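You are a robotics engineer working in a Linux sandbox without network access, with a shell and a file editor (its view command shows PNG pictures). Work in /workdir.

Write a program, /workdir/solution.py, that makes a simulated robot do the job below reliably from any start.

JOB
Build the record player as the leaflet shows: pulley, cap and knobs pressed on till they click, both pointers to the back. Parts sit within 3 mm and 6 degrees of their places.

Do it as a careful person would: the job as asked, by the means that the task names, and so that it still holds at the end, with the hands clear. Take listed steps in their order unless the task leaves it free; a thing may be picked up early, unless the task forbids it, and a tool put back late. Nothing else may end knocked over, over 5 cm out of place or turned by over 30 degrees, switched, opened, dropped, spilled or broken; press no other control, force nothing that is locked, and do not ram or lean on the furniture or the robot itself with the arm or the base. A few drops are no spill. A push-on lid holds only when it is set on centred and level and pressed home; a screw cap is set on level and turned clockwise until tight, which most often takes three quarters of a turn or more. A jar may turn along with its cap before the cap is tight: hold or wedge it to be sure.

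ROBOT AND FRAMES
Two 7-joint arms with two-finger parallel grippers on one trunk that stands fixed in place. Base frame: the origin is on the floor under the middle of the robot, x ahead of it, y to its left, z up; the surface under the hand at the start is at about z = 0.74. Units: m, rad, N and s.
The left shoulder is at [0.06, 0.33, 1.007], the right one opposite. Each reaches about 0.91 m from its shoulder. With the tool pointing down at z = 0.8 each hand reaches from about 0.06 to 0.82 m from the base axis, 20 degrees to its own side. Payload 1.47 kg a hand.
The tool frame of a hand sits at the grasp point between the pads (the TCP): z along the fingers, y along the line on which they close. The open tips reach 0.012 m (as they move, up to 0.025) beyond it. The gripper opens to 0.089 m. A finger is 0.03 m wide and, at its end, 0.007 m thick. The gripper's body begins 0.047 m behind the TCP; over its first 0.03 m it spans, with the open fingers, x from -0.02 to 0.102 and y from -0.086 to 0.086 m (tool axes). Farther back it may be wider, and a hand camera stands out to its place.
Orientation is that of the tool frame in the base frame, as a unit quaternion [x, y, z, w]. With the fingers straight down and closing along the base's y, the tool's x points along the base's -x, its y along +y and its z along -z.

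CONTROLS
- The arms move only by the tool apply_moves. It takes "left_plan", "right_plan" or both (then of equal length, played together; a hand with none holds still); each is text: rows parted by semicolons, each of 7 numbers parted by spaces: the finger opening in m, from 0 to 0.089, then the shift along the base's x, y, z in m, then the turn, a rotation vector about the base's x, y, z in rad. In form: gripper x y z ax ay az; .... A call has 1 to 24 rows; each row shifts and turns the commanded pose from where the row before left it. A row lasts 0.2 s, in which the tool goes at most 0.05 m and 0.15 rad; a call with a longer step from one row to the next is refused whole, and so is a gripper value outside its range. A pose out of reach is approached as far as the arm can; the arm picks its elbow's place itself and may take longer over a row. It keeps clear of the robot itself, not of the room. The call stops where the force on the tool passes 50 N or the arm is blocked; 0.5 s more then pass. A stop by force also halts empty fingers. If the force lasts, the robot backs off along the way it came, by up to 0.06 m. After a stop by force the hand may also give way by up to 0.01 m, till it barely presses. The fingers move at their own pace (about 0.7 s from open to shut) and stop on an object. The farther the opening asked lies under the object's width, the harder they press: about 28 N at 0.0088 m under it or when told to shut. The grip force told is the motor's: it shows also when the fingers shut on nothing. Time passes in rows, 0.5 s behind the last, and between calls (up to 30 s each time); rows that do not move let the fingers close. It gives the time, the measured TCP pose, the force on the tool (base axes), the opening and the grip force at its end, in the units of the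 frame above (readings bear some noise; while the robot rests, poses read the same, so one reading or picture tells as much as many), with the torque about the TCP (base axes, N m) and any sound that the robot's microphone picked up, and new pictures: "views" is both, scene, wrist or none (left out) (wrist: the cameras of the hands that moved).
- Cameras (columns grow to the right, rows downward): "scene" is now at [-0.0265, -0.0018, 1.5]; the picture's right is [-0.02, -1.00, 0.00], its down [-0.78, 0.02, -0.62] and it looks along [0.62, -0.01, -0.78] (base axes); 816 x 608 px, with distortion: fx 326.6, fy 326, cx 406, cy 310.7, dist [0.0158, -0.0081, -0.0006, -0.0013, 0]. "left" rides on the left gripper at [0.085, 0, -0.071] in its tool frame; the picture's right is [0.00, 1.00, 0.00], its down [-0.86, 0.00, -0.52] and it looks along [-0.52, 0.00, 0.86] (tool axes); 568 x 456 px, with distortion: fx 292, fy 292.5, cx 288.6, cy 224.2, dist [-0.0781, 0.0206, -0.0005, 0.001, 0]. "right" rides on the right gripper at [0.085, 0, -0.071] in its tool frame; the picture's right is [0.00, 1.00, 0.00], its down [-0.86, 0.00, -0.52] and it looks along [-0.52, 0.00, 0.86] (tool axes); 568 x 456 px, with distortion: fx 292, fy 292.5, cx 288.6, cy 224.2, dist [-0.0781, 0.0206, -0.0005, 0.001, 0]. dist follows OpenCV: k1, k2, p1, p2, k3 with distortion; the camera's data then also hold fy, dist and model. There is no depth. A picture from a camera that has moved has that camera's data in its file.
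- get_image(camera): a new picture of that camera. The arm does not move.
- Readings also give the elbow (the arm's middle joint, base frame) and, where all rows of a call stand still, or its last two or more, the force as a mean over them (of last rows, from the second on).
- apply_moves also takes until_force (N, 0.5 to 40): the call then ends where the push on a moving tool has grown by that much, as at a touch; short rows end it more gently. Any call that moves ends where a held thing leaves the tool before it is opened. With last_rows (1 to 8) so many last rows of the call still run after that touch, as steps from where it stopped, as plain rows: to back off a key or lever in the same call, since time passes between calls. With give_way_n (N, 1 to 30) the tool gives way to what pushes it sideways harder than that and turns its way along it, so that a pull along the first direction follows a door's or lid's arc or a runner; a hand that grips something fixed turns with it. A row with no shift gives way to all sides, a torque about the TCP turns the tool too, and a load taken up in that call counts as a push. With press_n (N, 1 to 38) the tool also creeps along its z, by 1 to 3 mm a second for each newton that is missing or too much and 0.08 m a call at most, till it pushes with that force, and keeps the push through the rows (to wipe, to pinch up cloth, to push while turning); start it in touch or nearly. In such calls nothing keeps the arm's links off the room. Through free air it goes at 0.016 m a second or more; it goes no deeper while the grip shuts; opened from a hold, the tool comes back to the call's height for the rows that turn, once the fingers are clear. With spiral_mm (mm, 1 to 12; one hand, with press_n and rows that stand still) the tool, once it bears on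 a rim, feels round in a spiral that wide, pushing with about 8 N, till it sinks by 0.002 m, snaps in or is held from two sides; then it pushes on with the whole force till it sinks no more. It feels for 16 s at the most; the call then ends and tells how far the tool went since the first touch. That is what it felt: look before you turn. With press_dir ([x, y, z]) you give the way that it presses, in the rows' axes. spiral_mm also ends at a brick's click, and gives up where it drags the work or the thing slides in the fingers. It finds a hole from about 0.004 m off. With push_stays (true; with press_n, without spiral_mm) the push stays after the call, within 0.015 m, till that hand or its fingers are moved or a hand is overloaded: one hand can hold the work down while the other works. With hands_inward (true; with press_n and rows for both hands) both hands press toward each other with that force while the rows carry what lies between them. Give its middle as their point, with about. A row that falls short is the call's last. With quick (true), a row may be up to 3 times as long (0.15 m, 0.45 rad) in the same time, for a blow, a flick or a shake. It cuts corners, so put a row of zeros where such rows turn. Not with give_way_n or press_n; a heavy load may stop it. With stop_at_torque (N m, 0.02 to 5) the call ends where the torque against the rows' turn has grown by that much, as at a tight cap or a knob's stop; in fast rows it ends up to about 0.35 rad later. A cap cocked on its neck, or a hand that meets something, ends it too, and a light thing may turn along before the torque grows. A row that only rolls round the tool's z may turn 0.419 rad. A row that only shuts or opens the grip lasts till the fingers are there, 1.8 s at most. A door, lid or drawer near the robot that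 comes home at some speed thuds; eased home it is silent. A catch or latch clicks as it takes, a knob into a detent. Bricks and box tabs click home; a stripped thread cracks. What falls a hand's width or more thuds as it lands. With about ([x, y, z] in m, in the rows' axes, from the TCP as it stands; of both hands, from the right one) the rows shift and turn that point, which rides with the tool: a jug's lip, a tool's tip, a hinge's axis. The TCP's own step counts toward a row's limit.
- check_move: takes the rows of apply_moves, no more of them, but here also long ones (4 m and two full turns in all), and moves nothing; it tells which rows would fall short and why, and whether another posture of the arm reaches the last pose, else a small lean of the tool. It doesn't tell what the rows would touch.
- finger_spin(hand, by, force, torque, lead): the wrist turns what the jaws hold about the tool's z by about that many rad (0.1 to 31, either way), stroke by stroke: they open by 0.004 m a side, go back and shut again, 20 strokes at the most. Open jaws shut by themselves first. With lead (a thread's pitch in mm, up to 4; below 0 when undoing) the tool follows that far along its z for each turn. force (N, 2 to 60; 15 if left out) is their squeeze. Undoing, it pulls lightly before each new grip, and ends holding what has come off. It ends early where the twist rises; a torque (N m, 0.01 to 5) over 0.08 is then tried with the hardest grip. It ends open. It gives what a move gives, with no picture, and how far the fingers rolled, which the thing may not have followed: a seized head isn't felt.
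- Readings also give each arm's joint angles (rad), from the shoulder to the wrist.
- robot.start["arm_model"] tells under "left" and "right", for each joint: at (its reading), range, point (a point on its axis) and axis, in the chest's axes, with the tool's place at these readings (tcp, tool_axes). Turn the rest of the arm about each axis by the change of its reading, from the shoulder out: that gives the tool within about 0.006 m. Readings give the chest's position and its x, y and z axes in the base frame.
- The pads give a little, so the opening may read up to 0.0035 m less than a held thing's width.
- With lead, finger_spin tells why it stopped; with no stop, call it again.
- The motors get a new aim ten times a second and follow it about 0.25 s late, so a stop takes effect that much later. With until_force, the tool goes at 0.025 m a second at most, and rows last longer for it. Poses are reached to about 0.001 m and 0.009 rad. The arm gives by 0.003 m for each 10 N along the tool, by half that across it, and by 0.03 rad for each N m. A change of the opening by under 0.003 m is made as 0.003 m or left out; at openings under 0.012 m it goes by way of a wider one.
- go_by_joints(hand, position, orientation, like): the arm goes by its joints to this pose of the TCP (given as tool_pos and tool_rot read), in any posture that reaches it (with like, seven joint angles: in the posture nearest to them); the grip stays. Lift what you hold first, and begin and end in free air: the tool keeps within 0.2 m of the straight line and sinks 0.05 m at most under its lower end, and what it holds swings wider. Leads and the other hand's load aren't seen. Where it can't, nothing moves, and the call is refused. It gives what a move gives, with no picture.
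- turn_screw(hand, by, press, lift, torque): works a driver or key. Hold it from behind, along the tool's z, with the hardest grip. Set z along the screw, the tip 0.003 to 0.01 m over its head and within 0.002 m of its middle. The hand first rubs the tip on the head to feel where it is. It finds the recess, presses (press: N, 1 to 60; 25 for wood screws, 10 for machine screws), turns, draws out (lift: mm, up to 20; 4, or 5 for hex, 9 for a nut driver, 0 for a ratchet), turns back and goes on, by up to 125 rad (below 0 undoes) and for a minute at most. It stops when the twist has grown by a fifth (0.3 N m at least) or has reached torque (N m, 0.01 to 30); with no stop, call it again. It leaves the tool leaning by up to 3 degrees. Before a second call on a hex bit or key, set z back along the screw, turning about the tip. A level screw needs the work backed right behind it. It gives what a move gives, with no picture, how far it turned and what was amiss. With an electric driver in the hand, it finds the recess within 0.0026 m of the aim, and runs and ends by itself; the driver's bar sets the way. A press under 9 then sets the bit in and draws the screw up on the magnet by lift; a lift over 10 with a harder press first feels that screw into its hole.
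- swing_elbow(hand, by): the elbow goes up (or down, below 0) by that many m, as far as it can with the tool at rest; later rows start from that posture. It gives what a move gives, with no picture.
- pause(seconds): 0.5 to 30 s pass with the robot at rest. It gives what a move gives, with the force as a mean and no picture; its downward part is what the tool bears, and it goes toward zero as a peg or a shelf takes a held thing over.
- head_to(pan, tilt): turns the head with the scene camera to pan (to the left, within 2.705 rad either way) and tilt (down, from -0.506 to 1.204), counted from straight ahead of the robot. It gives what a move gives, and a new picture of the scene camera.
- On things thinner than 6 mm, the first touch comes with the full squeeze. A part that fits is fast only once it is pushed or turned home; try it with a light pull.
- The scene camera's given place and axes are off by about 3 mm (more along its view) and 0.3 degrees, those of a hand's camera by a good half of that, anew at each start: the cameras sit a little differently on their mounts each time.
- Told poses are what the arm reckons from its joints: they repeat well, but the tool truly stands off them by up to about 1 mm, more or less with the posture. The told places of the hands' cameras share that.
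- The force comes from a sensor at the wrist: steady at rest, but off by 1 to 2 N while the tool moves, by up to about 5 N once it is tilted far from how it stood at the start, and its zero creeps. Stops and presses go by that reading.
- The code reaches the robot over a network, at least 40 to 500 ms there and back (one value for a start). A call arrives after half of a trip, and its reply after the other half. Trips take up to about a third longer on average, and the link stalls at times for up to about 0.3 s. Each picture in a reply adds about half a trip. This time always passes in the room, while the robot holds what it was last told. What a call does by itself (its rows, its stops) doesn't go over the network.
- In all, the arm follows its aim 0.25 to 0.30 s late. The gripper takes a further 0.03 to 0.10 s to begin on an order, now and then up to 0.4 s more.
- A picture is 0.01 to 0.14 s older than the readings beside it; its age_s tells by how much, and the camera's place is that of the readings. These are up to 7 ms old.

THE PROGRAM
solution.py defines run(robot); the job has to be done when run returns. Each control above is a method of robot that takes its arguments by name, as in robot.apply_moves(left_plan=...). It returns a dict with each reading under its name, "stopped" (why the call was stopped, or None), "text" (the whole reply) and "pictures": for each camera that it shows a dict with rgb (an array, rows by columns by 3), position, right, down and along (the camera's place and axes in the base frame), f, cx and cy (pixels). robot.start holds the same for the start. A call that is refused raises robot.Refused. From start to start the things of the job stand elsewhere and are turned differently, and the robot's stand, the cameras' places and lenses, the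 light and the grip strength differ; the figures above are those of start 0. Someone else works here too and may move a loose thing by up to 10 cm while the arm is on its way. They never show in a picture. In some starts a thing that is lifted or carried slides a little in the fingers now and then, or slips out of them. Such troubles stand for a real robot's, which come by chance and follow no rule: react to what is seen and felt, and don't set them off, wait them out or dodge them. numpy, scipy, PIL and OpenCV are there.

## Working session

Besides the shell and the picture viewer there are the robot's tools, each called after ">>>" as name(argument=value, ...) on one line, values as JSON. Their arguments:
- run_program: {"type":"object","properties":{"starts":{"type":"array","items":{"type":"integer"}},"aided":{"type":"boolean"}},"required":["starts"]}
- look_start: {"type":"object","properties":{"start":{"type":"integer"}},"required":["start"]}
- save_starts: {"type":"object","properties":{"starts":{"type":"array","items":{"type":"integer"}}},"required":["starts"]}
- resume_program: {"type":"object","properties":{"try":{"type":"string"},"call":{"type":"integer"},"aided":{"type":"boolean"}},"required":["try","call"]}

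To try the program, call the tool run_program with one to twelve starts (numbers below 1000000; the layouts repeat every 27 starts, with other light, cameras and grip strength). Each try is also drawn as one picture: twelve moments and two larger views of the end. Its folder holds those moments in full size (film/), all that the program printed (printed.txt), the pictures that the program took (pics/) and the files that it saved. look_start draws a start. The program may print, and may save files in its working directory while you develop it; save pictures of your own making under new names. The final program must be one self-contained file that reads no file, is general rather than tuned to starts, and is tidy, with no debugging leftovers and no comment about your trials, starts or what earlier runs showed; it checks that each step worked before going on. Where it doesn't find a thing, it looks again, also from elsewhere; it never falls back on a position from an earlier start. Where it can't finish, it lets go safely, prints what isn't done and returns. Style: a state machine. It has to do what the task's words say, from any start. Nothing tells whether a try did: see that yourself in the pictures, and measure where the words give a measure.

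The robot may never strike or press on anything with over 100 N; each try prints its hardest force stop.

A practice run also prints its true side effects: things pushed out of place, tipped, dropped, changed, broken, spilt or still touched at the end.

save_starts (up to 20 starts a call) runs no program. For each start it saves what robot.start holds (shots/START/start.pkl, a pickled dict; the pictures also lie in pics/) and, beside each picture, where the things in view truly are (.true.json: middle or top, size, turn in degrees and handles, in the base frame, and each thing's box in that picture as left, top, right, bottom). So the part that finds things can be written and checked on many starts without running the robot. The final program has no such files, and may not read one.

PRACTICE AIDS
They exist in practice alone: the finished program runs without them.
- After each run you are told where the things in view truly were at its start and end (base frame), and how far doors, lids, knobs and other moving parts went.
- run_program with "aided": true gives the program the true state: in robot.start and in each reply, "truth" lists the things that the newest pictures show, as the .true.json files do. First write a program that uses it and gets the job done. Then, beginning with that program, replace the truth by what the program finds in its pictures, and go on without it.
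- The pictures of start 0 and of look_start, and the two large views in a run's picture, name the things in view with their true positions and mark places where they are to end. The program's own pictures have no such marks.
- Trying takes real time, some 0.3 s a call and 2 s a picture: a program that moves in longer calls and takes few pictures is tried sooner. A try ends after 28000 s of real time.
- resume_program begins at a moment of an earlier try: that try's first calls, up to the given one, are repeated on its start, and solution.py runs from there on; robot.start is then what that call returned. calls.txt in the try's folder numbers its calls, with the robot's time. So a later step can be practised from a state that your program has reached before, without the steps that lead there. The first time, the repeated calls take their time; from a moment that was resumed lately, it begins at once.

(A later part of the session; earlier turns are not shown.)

```bash
cd /workdir; cat src/h_plan.py src/k_cell.py
```

```text
# --------------------------------------------------------- planning a move

SPARE, HOVER = 10 * MM, 35 * MM


def upward(poses):
    """The steepest way along which the open pads can come and go."""
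    closing = poses.R[..., 1]
    return unit(Z - closing[..., 2:] * closing)


def lack(value, enough):
    return np.clip(1 - value / enough, 0, 1)


def lowest(poses, points):
    return (poses.R[..., 2, :] @ points.T).min(-1) + poses.p[..., 2]


def too_near(poses, points, relief, within, gap):
    parts = np.array_split(np.arange(len(poses)), len(poses) * len(points) // 500000 + 1)
    return np.concatenate([relief.gap(poses[part](points), within) < gap for part in parts])


def crowding(poses, opening, width, around, everything):
    """What it costs that the pads come near the things around, or the rest of the hand near anything."""
    pads, body = gripper(opening, width)
    cost = np.where(everything.gap(poses(-0.247 * Z[None]), 40) < 0.105, np.inf, 0)
    for shape, step, relief, wide, tight in ((pads, 6 * MM, around, (5, 2.4 * MM), (2, 1.2 * MM)),
                                             (body, 10 * MM, everything, (10, 8 * MM), (3, 3 * MM))):
        free = np.flatnonzero(np.isfinite(cost))
        cost[free[too_near(poses[free], shape.skin(1.0), relief, *tight)]] = np.inf
        free = np.flatnonzero(np.isfinite(cost))
        near = free[too_near(poses[free], shape.skin(1.8 * step), relief, *wide)]
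        cost[near] += np.where(too_near(poses[near], shape.skin(step), relief, *tight), np.inf, 1.5)
    return cost


def awkwardness(hand, poses):
    """What poses cost for the arm, for being far from upright, and for being like ones that went wrong."""
    _, pitch, roll = tool_angles(poses.R)
    cost = hand.strain(poses) + np.abs(pitch) / (20 * DEG) + np.abs(roll) / (10 * DEG)
    for pose in hand.shunned:
        cost += 6 * np.exp(-(length(poses.p - pose.p) / 0.04) ** 2 - ((poses.R - pose.R) ** 2).sum((-1, -2)) / 0.5)
    return cost


def holds(part, handle):
    """Tool poses in which the pads hold a part by a handle; their costs; a number for each orientation."""
    axis, middle, tip = part.pose.R @ handle.axis, part.pose(handle.middle), tip_reach(handle.width)
    if handle.closing is None:
        closings = rot(np.outer(np.arange(0, 360, 10 if abs(axis[2]) > 0.5 else 5) * DEG, axis)) @ unit(np.cross(Z, axis) + 1e-9 * X)
    else:
        closings = np.outer((1, -1), part.pose.R @ handle.closing)
    closings = closings[np.abs(closings[:, 2]) < 0.7]
    pitches = np.arange(-45, 71, 5) * DEG
    which, pitch = combinations(np.arange(len(closings)), pitches[np.abs(pitches) <= handle.pitch])
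    x, y, z = closings[which].T
    turns = tool_turn(np.arctan2(x, -y), pitch, -np.arcsin(z)) if len(which) else np.zeros((0, 3, 3))
    group, aside, height = combinations(np.arange(len(turns)), np.arange(-16, 17, 2) * MM,
                                        np.array([1.6, 2.6, 4, 6, 9, 13]) * MM)
    poses = Pose(turns[group], middle - tip * turns[group, :, 2])
    up = upward(poses)
    lift = (lowest(part.pose, part.kind.skin) + handle.floor + height
            - lowest(poses, gripper(handle.width + SPARE, handle.width)[0].skin(1.0))) / up[:, 2]
    poses = poses.moved(lift[:, None] * up + aside[:, None] * np.cross(poses.R[..., 1], up))
    line = poses.inv(middle + np.outer(np.linspace(-0.92, 0.92, 12) * handle.half, axis))
    inside = np.minimum(PAD_HALF - MM - np.abs(line[..., 0]), tip - 0.5 * MM - line[..., 2])
    contact, depth = 2 * handle.half * np.clip(inside / (1.5 * MM), 0, 1).mean(1), inside.max(1)
    cost = (handle.cost + np.abs(line[..., 0].mean(1)) / (15 * MM)
            + 4 * lack(contact, min(1.6 * handle.half, 14 * MM)) + 12 * lack(contact, 5.5 * MM)
            + 2 * lack(depth, 5.5 * MM) + 12 * lack(depth, 2.8 * MM))
    good = (contact > 3.5 * MM) & (depth > 1.8 * MM)
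    return poses[good], cost[good], group[good]


class Move:
    """How a hand is to take a part and where it is to put it: on its seat, or elsewhere for a better hold."""

    def __init__(self, hand, part, handle, take, put, seats, cost):
        self.hand, self.part, self.width, self.take, self.put = hand, part, handle.width, take, put
        self.seats, self.cost = seats, cost

    @property
    def grasp(self):
        """The part's pose in the tool's frame."""
        return self.take.inv @ self.part.pose

    @property
    def load(self):
        return self.grasp(self.part.kind.shape.skin(0.02))

    def correct(self, part):
        """Follow a small change in the part's place."""
        self.take, self.part = part.pose @ self.grasp.inv, part


class Planner:
    """Finds the cheapest move that brings a part onto its seat, or into a place from which that is easier."""

    def __init__(self, hands, part, seat, ground, around):
        self.hands, self.part, self.seat, self.ground, self.around = hands, part, seat, ground, around
        everything = around.plus([(part.kind.shape, part.pose)])
        self.holds = []
        for handle in part.kind.handles:
            poses, cost, group = holds(part, handle)
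            cost += crowding(poses, handle.width + SPARE, handle.width, around, everything)
            good = np.isfinite(cost)
            self.holds.append((handle, poses[good], cost[good], group[good]))
        self.keeper = min(hands, key=lambda hand: self.effort(hand, seat.p))

    @staticmethod
    def effort(hand, places):
        """How hard it is for a hand to work at these places at all."""
        outward = heading(places - hand.shoulder)
        costs = [hand.strain(Pose(tool_turn(outward, pitch), places)) + pitch / (20 * DEG)
                 for pitch in np.arange(0, 50, 10) * DEG]
        return np.min(costs, 0) + length(places - hand.shoulder) / 0.3

    def leaning(self, lean):
        """The part's orientation when it is tipped back until it leans by so much."""
        pose = self.part.pose
        return rot((lean - pose.tilt) * unit(np.cross(Z, pose.axis) + 1e-9 * X)) @ pose.R

    def seats(self):
        upright = Pose(self.leaning(0))
        yaws = np.array([-upright.yaw]) if self.part.kind.aimed else np.arange(0, 360, 10) * DEG
        return Pose(yawed(yaws) @ upright.R, self.seat.p), np.zeros(len(yaws))

    def stages(self, lean, ceiling):
        """Poses of the part on free and level ground, leaning by so much, and their costs."""
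        kind = self.part.kind
        x, y = combinations(np.array([-155, -88, -40, 10, 60, 105]) * MM,
                            np.array([0, 60, 118, 200, 260, 320, -60, -118, -200, -260, -320]) * MM)
        places = np.c_[x, y, self.ground.height(np.c_[x, y])]
        spot, yaw = combinations(np.arange(len(places)), np.arange(0, 360, 20) * DEG)
        turns = yawed(yaw) @ self.leaning(lean)
        poses = Pose(turns, places[spot] - turns @ kind.middle)
        poses = poses.raised(places[spot, 2] - lowest(poses, kind.skin))
        feet = poses(kind.shape.skin(8 * MM))
        level = places[spot, 2, None]
        free = ((self.around.height(feet, 15) < level + MM) & (self.ground.height(feet) > level - MM)).all(1)
        cost = self.effort(self.keeper, places)[spot] + 2 * (self.around.height(feet, 40) > level + 5 * MM).any(1)
        if lean > 45 * DEG or kind.aimed:
            cost += np.abs(heading(poses.axis) if lean > 45 * DEG else poses.yaw) / (45 * DEG)
        good = free & np.isfinite(cost) & (places[spot, 2] < ceiling)
        return poses[good], cost[good]

    def best(self, may_seat=True, may_stage=True):
        """The cheapest move, or None. A part that may not go on yet is kept off the deck."""
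        goals = [(0.0, 0, True)] * may_seat
        for rest, price in ((0, 7), (90 * DEG, 40), (180 * DEG, 70)) * may_stage:
            goals += [(rest + lean, price + lean / (8 * DEG), False) for lean in np.array([0, 8, 16, 24, 28]) * DEG
                      if rest + lean < self.part.pose.tilt + 7 * DEG]
        best = None
        for lean, price, seats in goals:
            if best and best.cost < price + 2:
                continue
            targets, costs = self.seats() if seats else self.stages(lean, np.inf if may_seat else BOARD / 2)
            for hand in self.hands:
                for hold in self.holds[:1] if seats else self.holds:
                    best = self.search(hand, hold, lean, targets, costs + price, seats, best)
        return best

    def search(self, hand, hold, lean, targets, target_costs, seats, best):
        """The cheapest move of a hand to one of the targets, if that beats the best so far."""
        handle, takes, costs, groups = hold
        if not len(takes) or not len(targets):
            return best
        grasps, tipped = self.part.pose.inv @ takes, Pose(self.leaning(lean))
        opening = handle.width + SPARE
        spare = (lowest(tipped @ grasps, gripper(opening, handle.width)[0].skin(1.0))
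                 - lowest(tipped, self.part.kind.skin) - handle.floor)
        costs = costs + awkwardness(hand, takes) + np.where(spare < 1.3 * MM, np.inf, spare < 2.4 * MM)
        order = np.argsort(costs)[:np.isfinite(costs).sum()]
        order = order[np.sort(np.unique(groups[order], return_index=True)[1])][:150000 // len(targets)]
        if not len(order):
            return best
        hold, target = combinations(order, np.arange(len(targets)))
        puts = targets[target] @ grasps[hold]
        costs = costs[hold] + target_costs[target] + awkwardness(hand, puts)
        order = np.argsort(costs)
        for batch in np.array_split(order, len(order) // 300 + 1):
            bar = best.cost if best else np.inf
            batch = batch[costs[batch] < bar]
            if not len(batch):
                break
            total = costs[batch] + crowding(puts[batch], opening, handle.width, self.around, self.around)
            for k in np.argsort(total)[:min((total < bar).sum(), 20)]:
                ends = Pose.join([takes[hold[batch[k]]], puts[batch[k]]])
                ways = Pose.join([ends.moved(share * HOVER * upward(ends)) for share in (0.3, 0.6, 1)])
                if np.isfinite(crowding(ways, opening, handle.width, self.around, self.around)).all():
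                    best = Move(hand, self.part, handle, ends[0], ends[1], seats, total[k])
                    break
        return best


def touching(hands, point, relief, shift=np.zeros(3)):
    """The best hand and its pose for touching a point from above with shut fingers, with room for a shift; or None."""
    azimuth, pitch, roll, aside = combinations(np.arange(0, 360, 10) * DEG, np.arange(-20, 41, 5) * DEG,
                                               np.arange(-20, 21, 10) * DEG, np.array([-13, -7, 0, 7, 13]) * MM)
    turns = tool_turn(azimuth, pitch, roll)
    tips = np.c_[aside, 5 * MM * np.sign(roll), np.full(len(aside), tip_reach(0.0))]
    lowest_edge = (pitch == 0) | (aside * np.sign(pitch) < -10 * MM)
    poses = Pose(turns, point - (turns @ tips[..., None])[..., 0])[lowest_edge]
    costs = length(tips[lowest_edge, :2]) / (6 * MM)
    for way in {(0, 0, 0), tuple(shift / 2), tuple(shift)}:
        moved = poses.moved(way)
        costs = costs + crowding(moved, 0.0, 0.0, relief, relief) + [awkwardness(hand, moved) for hand in hands]
    side, best = np.unravel_index(costs.argmin(), costs.shape)
    return (hands[side], poses[best]) if np.isfinite(costs.min()) else None


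def ways_out(part, ground, around):
    """Level shifts that bring a part into more open ground, the best first."""
    points = part.pose(part.kind.skin)
    turn, distance = combinations(np.arange(0, 360, 30) * DEG, (20 * MM, 45 * MM))
    shifts = np.r_[[np.zeros(3)], yawed(turn)[:, :, 0] * distance[:, None]]
    gaps = around.gap(points + np.linspace(0.2, 1, 5)[:, None, None, None] * shifts[:, None]).min(0)
    ends = part.middle + shifts
    clear = ((gaps > min(gaps[0], 0) - 1.5 * MM) & (ends[:, 0] > TABLE_EDGE + 45 * MM)
             & (ground.height(ends + square(8 * MM, 8 * MM)[:, None]).min(0) > ground.height(part.middle) - 15 * MM))
    room = sum(around.gap(points + shifts[:, None], within) > -4 * MM for within in (5, 10, 15, 20, 40))
    return [shifts[k] for k in np.argsort(-room + length(shifts), kind="stable") if clear[k] and k]


# ------------------------------------------------- both hands at the table

NO_LOAD = np.zeros((0, 3))


class Cell:
    """The two hands, and what is known of the things they move among."""

    def __init__(self, robot):
        self.link = Link(robot)
        self.hands = [Hand(self.link, side) for side in ("left", "right")]
        self.fixed = GROUND.plus([(FITTINGS, Pose()), (BOARD_STAND, Pose())])
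        self.relief = self.fixed
        self.working = None

    @staticmethod
    def bulk(load=NO_LOAD):
        """Points all over a hand and its load, in the tool's frame."""
        return np.vstack([shape.skin(0.02) for shape in gripper(OPEN, 0.0) + gripper(0.0, 0.0)] + [load])

    def route(self, hand, start, goal, load=NO_LOAD):
        return hand.route(start, goal, self.relief, self.bulk(load), 0.03 if len(load) else 0.04)

    def use(self, hand):
        """Take the other hand out of this one's way, and get this one's arm into good posture."""
        if self.working not in (None, hand):
            self.park(self.working)
        self.working = hand
        if hand.tangled:
            self.park(hand)

    def park(self, hand):
        """Take an empty hand away from the table."""
        if not hand.can_follow(self.route(hand, hand.pose, hand.parking)):
            hand.rise(max(0.2 - hand.pose.p[2], 0))
        if hand.follow(self.route(hand, hand.pose, hand.parking)) or hand.tangled:
            hand.untangle()

    def travel(self, hand, goal):
        stopped = hand.follow(self.route(hand, hand.pose, goal))
        if stopped:
            raise Trouble(f"the {hand.side} hand did not get through: {stopped}")

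    def reaches(self, move, from_here=False):
        """Ask the robot whether it can make a move. The hand shuns poses that it cannot get to."""
        hand = move.hand
        if not from_here:
            self.use(hand)
        path = Pose.join([self.route(hand, hand.pose, move.take.raised(HOVER))] * (not from_here) + [move.take])
        for goal, poses in ((move.take, path), (move.put, Pose.join([path, self.route(hand, move.take, move.put)]))):
            if not hand.can_follow(poses):
                hand.shunned.append(goal)
                return False
        return True

    def touch(self, hand, pose):
        """Feel down with shut fingers for something at a pose. Tells whether they rest on it."""
        self.use(hand)
        if hand.can_follow(Pose.join([self.route(hand, hand.pose, pose.raised(12 * MM)), pose])):
            hand.grip(0.0)
            self.travel(hand, pose.raised(12 * MM))
            if hand.feel(pose.raised(-4 * MM)):
                return True
            hand.rise(HOVER)
        hand.shunned.append(pose)
        return False

    def viewpoints(self, hand, target, distance, pitch, earlier=()):
        """Tool poses that show a point, from about that distance and pitch, and their costs; the best first."""
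        azimuths, pitches, scales = combinations(np.arange(0, 360, 15) * DEG, np.arange(-30, 41, 10) * DEG,
                                                 (1, 1.2, 1.45, 1.8))
        cameras = Pose(tool_turn(azimuths, pitches)) @ CAMERA
        rays = cameras.R @ (0, -np.sin(0.15), np.cos(0.15)) * (distance * scales)[:, None]
        poses = Pose(cameras.R, target - rays) @ CAMERA.inv
        turn = np.abs(wrap(azimuths - tool_angles(hand.pose.R)[0]))
        cost = (hand.strain(poses) + np.abs(pitches - pitch) / (12 * DEG) + 8 * (scales - 1)
                + turn / (60 * DEG) + length(poses.p - hand.pose.p) / 0.3)
        for view in earlier:
            apart = np.abs(wrap(azimuths - tool_angles(view.tool.R)[0]))
            cost += np.maximum(75 * DEG - apart, 0) / (12 * DEG)
        points = poses(self.bulk())
        sight = target - rays[:, None] * np.linspace(0.15, 1, 30)[:, None]
        cost[(self.relief.gap(points, 20) < 13 * MM) | (points[..., 2].min(1) < BOARD + 33 * MM)] = np.inf
        cost[self.relief.gap(sight, 5) < 0] += 8
        order = np.argsort(cost)[:np.isfinite(cost).sum()]
        return poses[order], cost[order]

    def look_at(self, hand, target, distance, pitch, earlier=()):
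        """A picture of a point, taken from another side than the earlier views; None if the hand gets no view."""
        self.use(hand)
        hand.opening = OPEN
        poses, _ = self.viewpoints(hand, np.array(target), distance, pitch, earlier)
        for k in range(0, min(len(poses), 24), 3):
            path = self.route(hand, hand.pose, poses[k])
            if hand.can_follow(path) and not hand.follow(path):
                return hand.look()
        return None
```

```bash
cd /workdir; cat src/m_bench.py src/f_hand.py; cat dev_log.py; cat lg.sh
```

```text
# --------------------------------------------- what is known about the parts

class Bench(Cell):
    """The cell with its parts: every likely fit of a loose one, and those that are on their seats."""

    EVERYWHERE = np.array([(TABLE_EDGE, 0.2), (-0.58, 0.58)])
    STATIONS = [(0.06, 0.25), (0.04, 0.41), (-0.15, 0.41), (-0.13, 0.24), (-0.19, 0.08)]

    def __init__(self, robot):
        super().__init__(robot)
        self.fits, self.loose, self.placed, self.ground = [], [], {}, GROUND

    def around(self, part):
        """The relief of everything but one part."""
        others = [other for other in self.loose if other is not part] + list(self.placed.values())
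        return self.fixed.plus([(other.kind.shape, other.pose) for other in others])

    def neighbours(self, part):
        """The loose parts near one, the nearest first."""
        gaps = {other: other.distance(part.pose(part.kind.skin)).min() for other in self.loose if other is not part}
        return sorted((other for other in gaps if gaps[other] < 0.035), key=gaps.get)

    def revise(self, gone=(), found=()):
        """Forget some fits and take in others."""
        fits, placed = [part for part in self.fits if part not in gone] + list(found), list(self.placed.values())
        self.fits = [part for kind in KINDS for part in choose([part for part in fits if part.kind is kind], placed)]
        self.loose = choose([part for part in self.fits if part.merit > 0.6 * part.kind.sure])
        self.ground = GROUND.plus([(part.kind.shape, part.pose) for part in placed if part.kind in (WHEEL, PLATTER)])
        self.relief = self.around(None)

    def forget(self, part):
        self.revise(gone=[other for other in self.fits if other.overlaps(part)])

    def search(self, views, area, tries):
        """Replace what was known of an area by what the views show; gives the new fits."""
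        kinds = {kind for kind, name, _ in STEPS if name not in self.placed}
        seen = [part for part in self.fits if (np.diff(area - part.middle[:2, None] > 0).all()
                                               and best_views(views, part.middle))]
        found = candidates(kinds, views, area, self.ground, tries)
        found += [settle(part.kind, part.pose, best_views(views, part.middle), self.ground)
                  for part in seen if part in self.loose]
        self.revise(seen, found)
        return found

    def near(self, place, reach):
        return np.clip(place[:2, None] + (-reach, reach), *self.EVERYWHERE.T[:, :, None])

    def survey(self, turn):
        """Look over the whole table; on later turns from other places, and over the deck too."""
        views = []
        for hand in sorted(self.hands, key=lambda hand: hand is not self.working):
            stations = np.array(self.STATIONS + [(0.0, 0.06), (-0.05, 0.52)] * (turn > 0))
            stations += 0.03 * min(turn, 1) * yawed(2.1 * turn)[:2, 0]
            own = [self.look_at(hand, (x, hand.sign * y, self.ground.height(np.array([x, y]))),
                                0.26 - 0.02 * min(turn, 3), (20, -10)[turn % 2] * DEG) for x, y in stations]
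            views += [view for view in own if view]
            tints = [view.yellowness(square(0.38, 0.02) * (0.3, 1, 0) + BOARD * Z) for view in own if view]
            hand.tint = np.median(np.concatenate(tints)) if tints else hand.tint
        self.search(views, self.EVERYWHERE, 3 + 2 * min(turn, 1))

    def views_of(self, target, distance, pitch, count=2, earlier=()):
        """Pictures of a point from different sides, by the hand that gets them most easily."""
        def effort(hand):
            costs = self.viewpoints(hand, target, distance, pitch)[1]
            return np.r_[costs, np.full(12, 50)][:12].mean() - (hand is self.working)

        views = []
        for hand in sorted(self.hands, key=effort):
            for _ in range(count - len(views)):
                view = self.look_at(hand, target, distance, pitch, views + list(earlier))
                views += [view] if view else []
        if not views:
            raise Trouble("neither hand gets a view of the place")
        return views

    def close_views(self, part, pitch, earlier=()):
        size = np.ptp(part.kind.skin[:, 0])
        return self.views_of(part.pose(part.kind.centre), 0.2 if size > 0.1 else 0.14, pitch, earlier=earlier)

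    def look_round(self, place):
        """Search the surroundings of a place from which a part has gone."""
        self.search(self.views_of(place, 0.27, 0.0, 3), self.near(place, 0.16), 4)


# ------------------------------------------------------------------- hands

class Trouble(Exception):
    """A step did not go as it should."""


class Link:
    """The robot, with its latest readings and the number of clicks it has heard."""

    def __init__(self, robot):
        self.robot, self.reading, self.clicks = robot, robot.start, 0

    def call(self, control, **arguments):
        try:
            reply = getattr(self.robot, control)(**arguments)
        except self.robot.Refused as refusal:
            raise Trouble(f"{control} was refused: {refusal}") from refusal
        if "left_tool_pos" in reply:
            self.reading = reply
        self.clicks += any(sound in str(reply.get("heard", "")) for sound in ("snap", "click"))
        return reply


class Hand:
    """One arm with its gripper and camera. Poses are the tool's, in the frame of the deck."""

    def __init__(self, link, side):
        self.link, self.side, self.sign = link, side, 1 if side == "left" else -1
        self.deck, self.mount = Pose(), np.zeros(6)
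        self.aim, self.opening = self.told, OPEN
        self.tint, self.shunned = 0.0, []

    def read(self, name):
        return np.array(self.link.reading[f"{self.side}_{name}"])

    @property
    def told(self):
        return Pose(Rotation.from_quat(self.read("tool_rot")).as_matrix(), self.read("tool_pos"))

    @property
    def pose(self):
        return self.deck.inv @ self.told

    @property
    def aimed(self):
        """The pose that the arm was last told to take."""
        return self.deck.inv @ self.aim

    @property
    def width(self):
        return float(self.read("width"))

    @property
    def shoulder(self):
        return self.deck.inv(np.array([0.06, 0.33 * self.sign, 1.007]))

    @property
    def parking(self):
        return self.deck.inv @ Pose(tool_turn(0.0), (0.42, 0.66 * self.sign, 1.1))

    @property
    def tangled(self):
        """Whether shoulder or wrist have flipped over, which brings the joints near their ends."""
        joints = self.read("joint angles")
        return max(abs(joints[2]), abs(joints[4])) > 1.7 or joints[5] < 0.1

    def holds(self, width):
        return abs(self.width + MM - width) < 3.2 * MM

    def wrist(self, poses):
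        """The ways from the shoulder to the last joint and to the middle of the wrist."""
        line = poses(-0.247 * Z) - self.shoulder
        return line, line - 0.076 * unit(line - (line * poses.axis).sum(-1)[..., None] * poses.axis)

    def strain(self, poses):
        """How awkward poses are for the arm: little for easy ones, infinite for those out of reach."""
        line, wrist = self.wrist(poses)
        reach, outward = length(wrist), unit(line * (1, 1, 0))
        bend = np.arccos(np.clip((reach ** 2 + 0.351 ** 2 - 0.298 ** 2) / (2 * 0.351 * reach), -1, 1))
        dip = bend + 13 * DEG - np.arcsin(wrist[..., 2] / reach)
        forearm = np.cos(dip)[..., None] * outward - np.sin(dip)[..., None] * Z
        above = np.sin(dip)[..., None] * outward + np.cos(dip)[..., None] * Z
        straight, folded_back = angle_between(forearm, poses.axis), (above * poses.axis).sum(-1)
        twist = np.abs(wrap(tool_angles(poses.R)[0] - heading(line)))
        over = np.array([(reach - 0.56) / 0.075, (0.27 - reach) / 0.08, (twist - 110 * DEG) / (60 * DEG),
                         (35 * DEG - straight) / (20 * DEG), folded_back / 0.35]).clip(0)
        return np.where(over.max(0) > 1, np.inf, 4 * (over ** 2).sum(0) + 0.3 * twist)

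    def state(self, pose):
        """Position and angles of a pose; the azimuth is counted the way the wrist gets to it."""
        azimuth, pitch, roll = tool_angles(pose.R)
        outward = heading(pose(-0.247 * Z) - self.shoulder)
        if length(pose.p - self.pose.p) < 3 * MM and length(pose.minus(self.pose)[3:]) < 2 * DEG:
            outward += self.sign * self.read("joint angles")[6]
        return np.r_[pose.p, outward + wrap(azimuth - outward), pitch, roll]

    def route(self, start, goal, relief, bulk, speed=0.04):
        """Poses, one for each row, that lead from start to goal as low as bulk, the tool's points, may go."""
        def poses(states):
            return Pose(tool_turn(*states[:, 3:].T), states[:, :3])

        def rows(states, step):
            change = np.diff(states, axis=0)
            clock = np.r_[0, np.cumsum(np.maximum(length(change[:, :3]) / step, np.abs(change[:, 3:]).sum(1) / 0.14))]
            ticks = np.linspace(0, clock[-1], int(np.ceil(clock[-1] - 0.01)) + 1)[1:]
            return np.array([np.interp(ticks, clock, column) for column in states.T]).T

        first, last = self.state(start), self.state(goal)
        line = np.linspace(first, last, 40)
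        wrist = self.wrist(poses(line))[1]
        stretch = length(wrist) - max(0.59, *length(wrist[[0, -1]]))
        line[:, :2] -= np.maximum(stretch, 0)[:, None] * unit(wrist[:, :2])
        points = poses(line)(bulk)
        short = 12 * MM - np.minimum(relief.gap(points, 20), points[..., 2].min(1) - BOARD - 20 * MM)
        apart = length(line[:, None, :2] - line[:, :2]) + 0.1 * np.abs(line[:, None, 3:] - line[:, 3:]).sum(2)
        line[:, 2] = np.maximum(line[:, 2], (line[:, 2] + short - 0.7 * np.maximum(apart - 0.02, 0)).max(1))
        up, down = rows(np.array([first, line[0]]), 0.025), rows(np.array([line[-1], last]), 0.025)
        return poses(np.vstack([up, up[-1:], rows(line, speed), line[-1:] if len(down) else down, down, last]))

    def plan(self, start, poses):
        """The rows that take the commanded pose from start through poses."""
        poses = self.deck @ poses
        steps = poses.minus(Pose.join([start, poses[:-1]]))
        return ";".join(" ".join(f"{value:.6f}" for value in (self.opening, *step)) for step in steps)

    def can_follow(self, poses):
        """Ask the robot whether a chain of poses is in reach from where the hand is."""
        picked = np.unique(np.linspace(0, len(poses) - 1, 24).round().astype(int))
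        try:
            reply = self.link.call("check_move", **{f"{self.side}_plan": self.plan(self.aim, poses[picked])})
        except Trouble:
            return False
        return "fall short" not in reply["text"]

    def follow(self, poses, **options):
        """Go through poses, a row for each. Gives why the arm stopped, or None."""
        for k in range(0, len(poses), 24):
            chunk = poses[k:k + 24]
            reply = self.link.call("apply_moves", **{f"{self.side}_plan": self.plan(self.aim, chunk)}, **options)
            self.aim = self.deck @ chunk[-1]
            miss = self.told.minus(self.aim)
            settled = not reply["stopped"] and length(miss[:3]) < 2 * MM and length(miss[3:]) < DEG
            self.aim = self.aim.moved(*(miss * (0.3 if settled else 1)).reshape(2, 3))
            if reply["stopped"]:
                return reply["stopped"]
            if "press_n" not in options and (length(miss[:3]) > 8 * MM or length(miss[3:]) > 4 * DEG):
                return "the arm fell short"
        return None

    def slide(self, goal, step=0.02, **options):
        """Go to a near pose in a straight line."""
        start = self.aimed
        change = goal.minus(start)
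        count = max(1, int(np.ceil(max(length(change[:3]) / step, length(change[3:]) / 0.1))))
        shares = np.arange(1, count + 1)[:, None] / count
        return self.follow(start.moved(shares * change[:3], shares * change[3:]), **options)

    def rise(self, height, step=0.02):
        return self.slide(self.aimed.raised(height), step)

    def feel(self, goal, force=2.5):
        """Go slowly to a pose. Tells whether the tool met something on the way."""
        return bool(self.slide(goal, 4 * MM, until_force=force))

    def hold_still(self, rows=1, **options):
        return self.follow(Pose.join([self.aimed] * rows), **options)

    def press(self, force, **options):
        return self.hold_still(6, press_n=force, press_dir=[0, 0, -1], **options)

    def grip(self, opening):
        self.opening = np.clip(opening, 0, OPEN)
        self.hold_still()

    def untangle(self):
        """Go by the joints to the parking place, in the arm's plain posture."""
        told = self.deck @ self.parking
        self.link.call("go_by_joints", hand=self.side, position=told.p.tolist(),
                       orientation=Rotation.from_matrix(told.R).as_quat().tolist(),
                       like=[-0.74, 0.25, 0, 1.6, 0, 1.3, -0.74])
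        self.aim = self.told

    def look(self):
        return View(self.link.call("get_image", camera=self.side)["pictures"][self.side], self)


import pickle, time as _time
_T={'idler wheel':WHEEL,'platter':PLATTER,'pickup arm':ARM,'counterweight':WEIGHT,'motor pulley':PULLEY,'idler cap':CAP,'pointer knob':KNOB}
def _f(v,k=1e3): return '('+','.join('%.1f'%(x*k) for x in v)+')'
DROP=0
def run(robot):
    rng=np.random.default_rng(int(robot.start['pictures']['scene']['rgb'].sum()))
    A=Assembly(robot); link=A.link; log=open('log.txt','w'); saved=[]; last={'truth':[]}
    def say(*a): print(*a,file=log,flush=True)
    plain=link.call; jl=open('joints.txt','w')
    def call(control,**a):
        if DROP and control=='apply_moves' and last.get('state')=='carry':
            key=[k for k in a if k.endswith('plan')][0]; rows=a[key].split(';')
            if len(rows)>6 and last.get('drops',{}).get(A.name,0)<DROP and rng.random()<0.8:
                last.setdefault('drops',{})[A.name]=last.get('drops',{}).get(A.name,0)+1
                k=rng.integers(len(rows)//3,len(rows)); a[key]=';'.join(rows[:k]+['%.4f '%(A.move.width+0.006)+x.split(' ',1)[1] for x in rows[k:k+2]])
                r=dict(plain(control,**a)); r['stopped']='DEV DROP'; last['n']+=1; h=A.move.hand; say('      #%d dev drop at'%last['n'],_f((h.pose@A.move.grasp).p)); return r
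        r=plain(control,**a); last['n']=last.get('n',0)+1
        if control in('apply_moves','go_by_joints'):
            sd=a.get('hand') or ('left' if 'left_plan' in a else 'right'); h=A.hands[sd=='right']
            print('#%d'%last['n'],last.get('state'),sd,_f(h.pose.p),_f(tool_angles(h.pose.R),1/DEG),'q',np.round(r[sd+'_joint angles'],2).tolist(),'elbow',r[sd+'_elbow'],file=jl,flush=True)
        if control=='get_image':
            last['pic']=dict(r['pictures'][a['camera']]); last['pic']['rgb']=cv2.imencode('.png',last['pic']['rgb'])[1]; t=r.get('truth') or []
            last['truth']=t['things'] if isinstance(t,dict) else t
        if control!='check_move' and (r.get('stopped') or r.get('heard') not in (None,'','nothing')):
            say('      #%d'%last['n'],{k:v for k,v in a.items() if 'plan' not in k},'|',r.get('stopped'),'|',r.get('heard'))
        if control=='check_move' and 'fall short' in r['text']: say('      #%d check:'%last['n'],r['text'][:150])
        return r
    link.call=call
    look=Hand.look
    def look2(h):
        v=look(h); saved.append(dict(tag=last.get('state'),name=A.name,n=last['n'],side=h.side,pic=last['pic'],tool=(v.told.R.copy(),v.told.p.copy()),width=v.width,truth=last['truth'])); return v
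    Hand.look=look2
    def true(kind,pose,h):
        c=pose(kind.centre); T=[(h.deck.inv(np.array(t['centre'],float))-c,t) for t in last['truth'] if _T.get(t['name']) is kind]
        if not T: return ''
        e,t=min(T,key=lambda x:length(x[0])); return ' true-off %s tilt %s yaw %s'%(_f(e),t['tilt'],t['yaw'])
    def wrap_state(name):
        f=getattr(A,name)
        def g():
            last['state']=name; c0=_time.process_time(); head='#%d t%.0f %s %s'%(last.get('n',0),link.reading['time_s'],name.upper(),A.name)
            try: nxt=f()
            except Trouble as e: say(head,'TROUBLE',e); raise
            x=''; m=A.move; p=A.part
            if name in('locate','check','clear') and p and nxt.name not in('SURVEY',) and (name!='locate' or nxt.name=='PLAN'): x='at %s tilt %.1f yaw %.1f merit %.0f share %.2f'%(_f(p.pose.p),p.pose.tilt/DEG,p.pose.yaw/DEG,p.merit,p.share)+true(p.kind,p.pose,A.bench.working)
            if name=='survey': x=' '.join('%s:%.0f%s'%(q.kind.name[:3],q.merit,_f(q.middle[:2])) for q in A.bench.loose)
            if name=='plan' and nxt.name=='PICK': x='%s %s w%.0f take %s put %s at %s lean %.0f cost %.1f grasp %s'%(m.hand.side,'SEAT' if m.seats else 'stage',m.width*1e3,_f(tool_angles(m.take.R),1/DEG),_f(tool_angles(m.put.R),1/DEG),_f((m.put@m.grasp).p),(m.put@m.grasp).tilt/DEG,m.cost,_f(m.grasp(m.part.kind.middle)-Z*tip_reach(m.width)))
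            if name=='pick': x='width %.1f hover share %.2f shift %s'%(m.hand.width*1e3,m.part.share,_f(m.part.pose.p-p.pose.p))
            if name=='carry' and last['truth']:
                m.hand.look(); x='width %.1f'%(m.hand.width*1e3)+true(m.part.kind,m.hand.pose@m.grasp,m.hand)
            if name=='seat': x='end %s'%_f(last['rel'])
            if name=='stage': x='end %s'%_f(last['rel'])
            say(head,'->',nxt.name,x,'cpu %.0f'%(_time.process_time()-c0)); return nxt
        setattr(A,name,g)
    for st in State:
        if st is not State.END: wrap_state(st.name.lower())
    lg=A.let_go
    def let_go(): last['rel']=A.move.hand.pose.p-A.move.put.p; lg()
    A.let_go=let_go
    try: A.run()
    finally:
        say('END t%.0f calls %d'%(link.reading['time_s'],last['n']))
        pickle.dump(dict(views=saved,cal={h.side:(h.deck.R.copy(),h.deck.p.copy(),h.mount) for h in A.hands},tint={h.side:h.tint for h in A.hands}),open('data.pkl','wb'))
grep -v "the force on the tool changed by as much as was asked.*| None" $1/log.txt | sed -e 's/; the commanded pose[^|]*//' -e 's/stopped in row [0-9]* ([a-z]* hand): //' -e "s/'press_dir': \[0, 0, -1\], //" -e 's/ cpu [0-4]$//' | cut -c1-${2:-200}
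```

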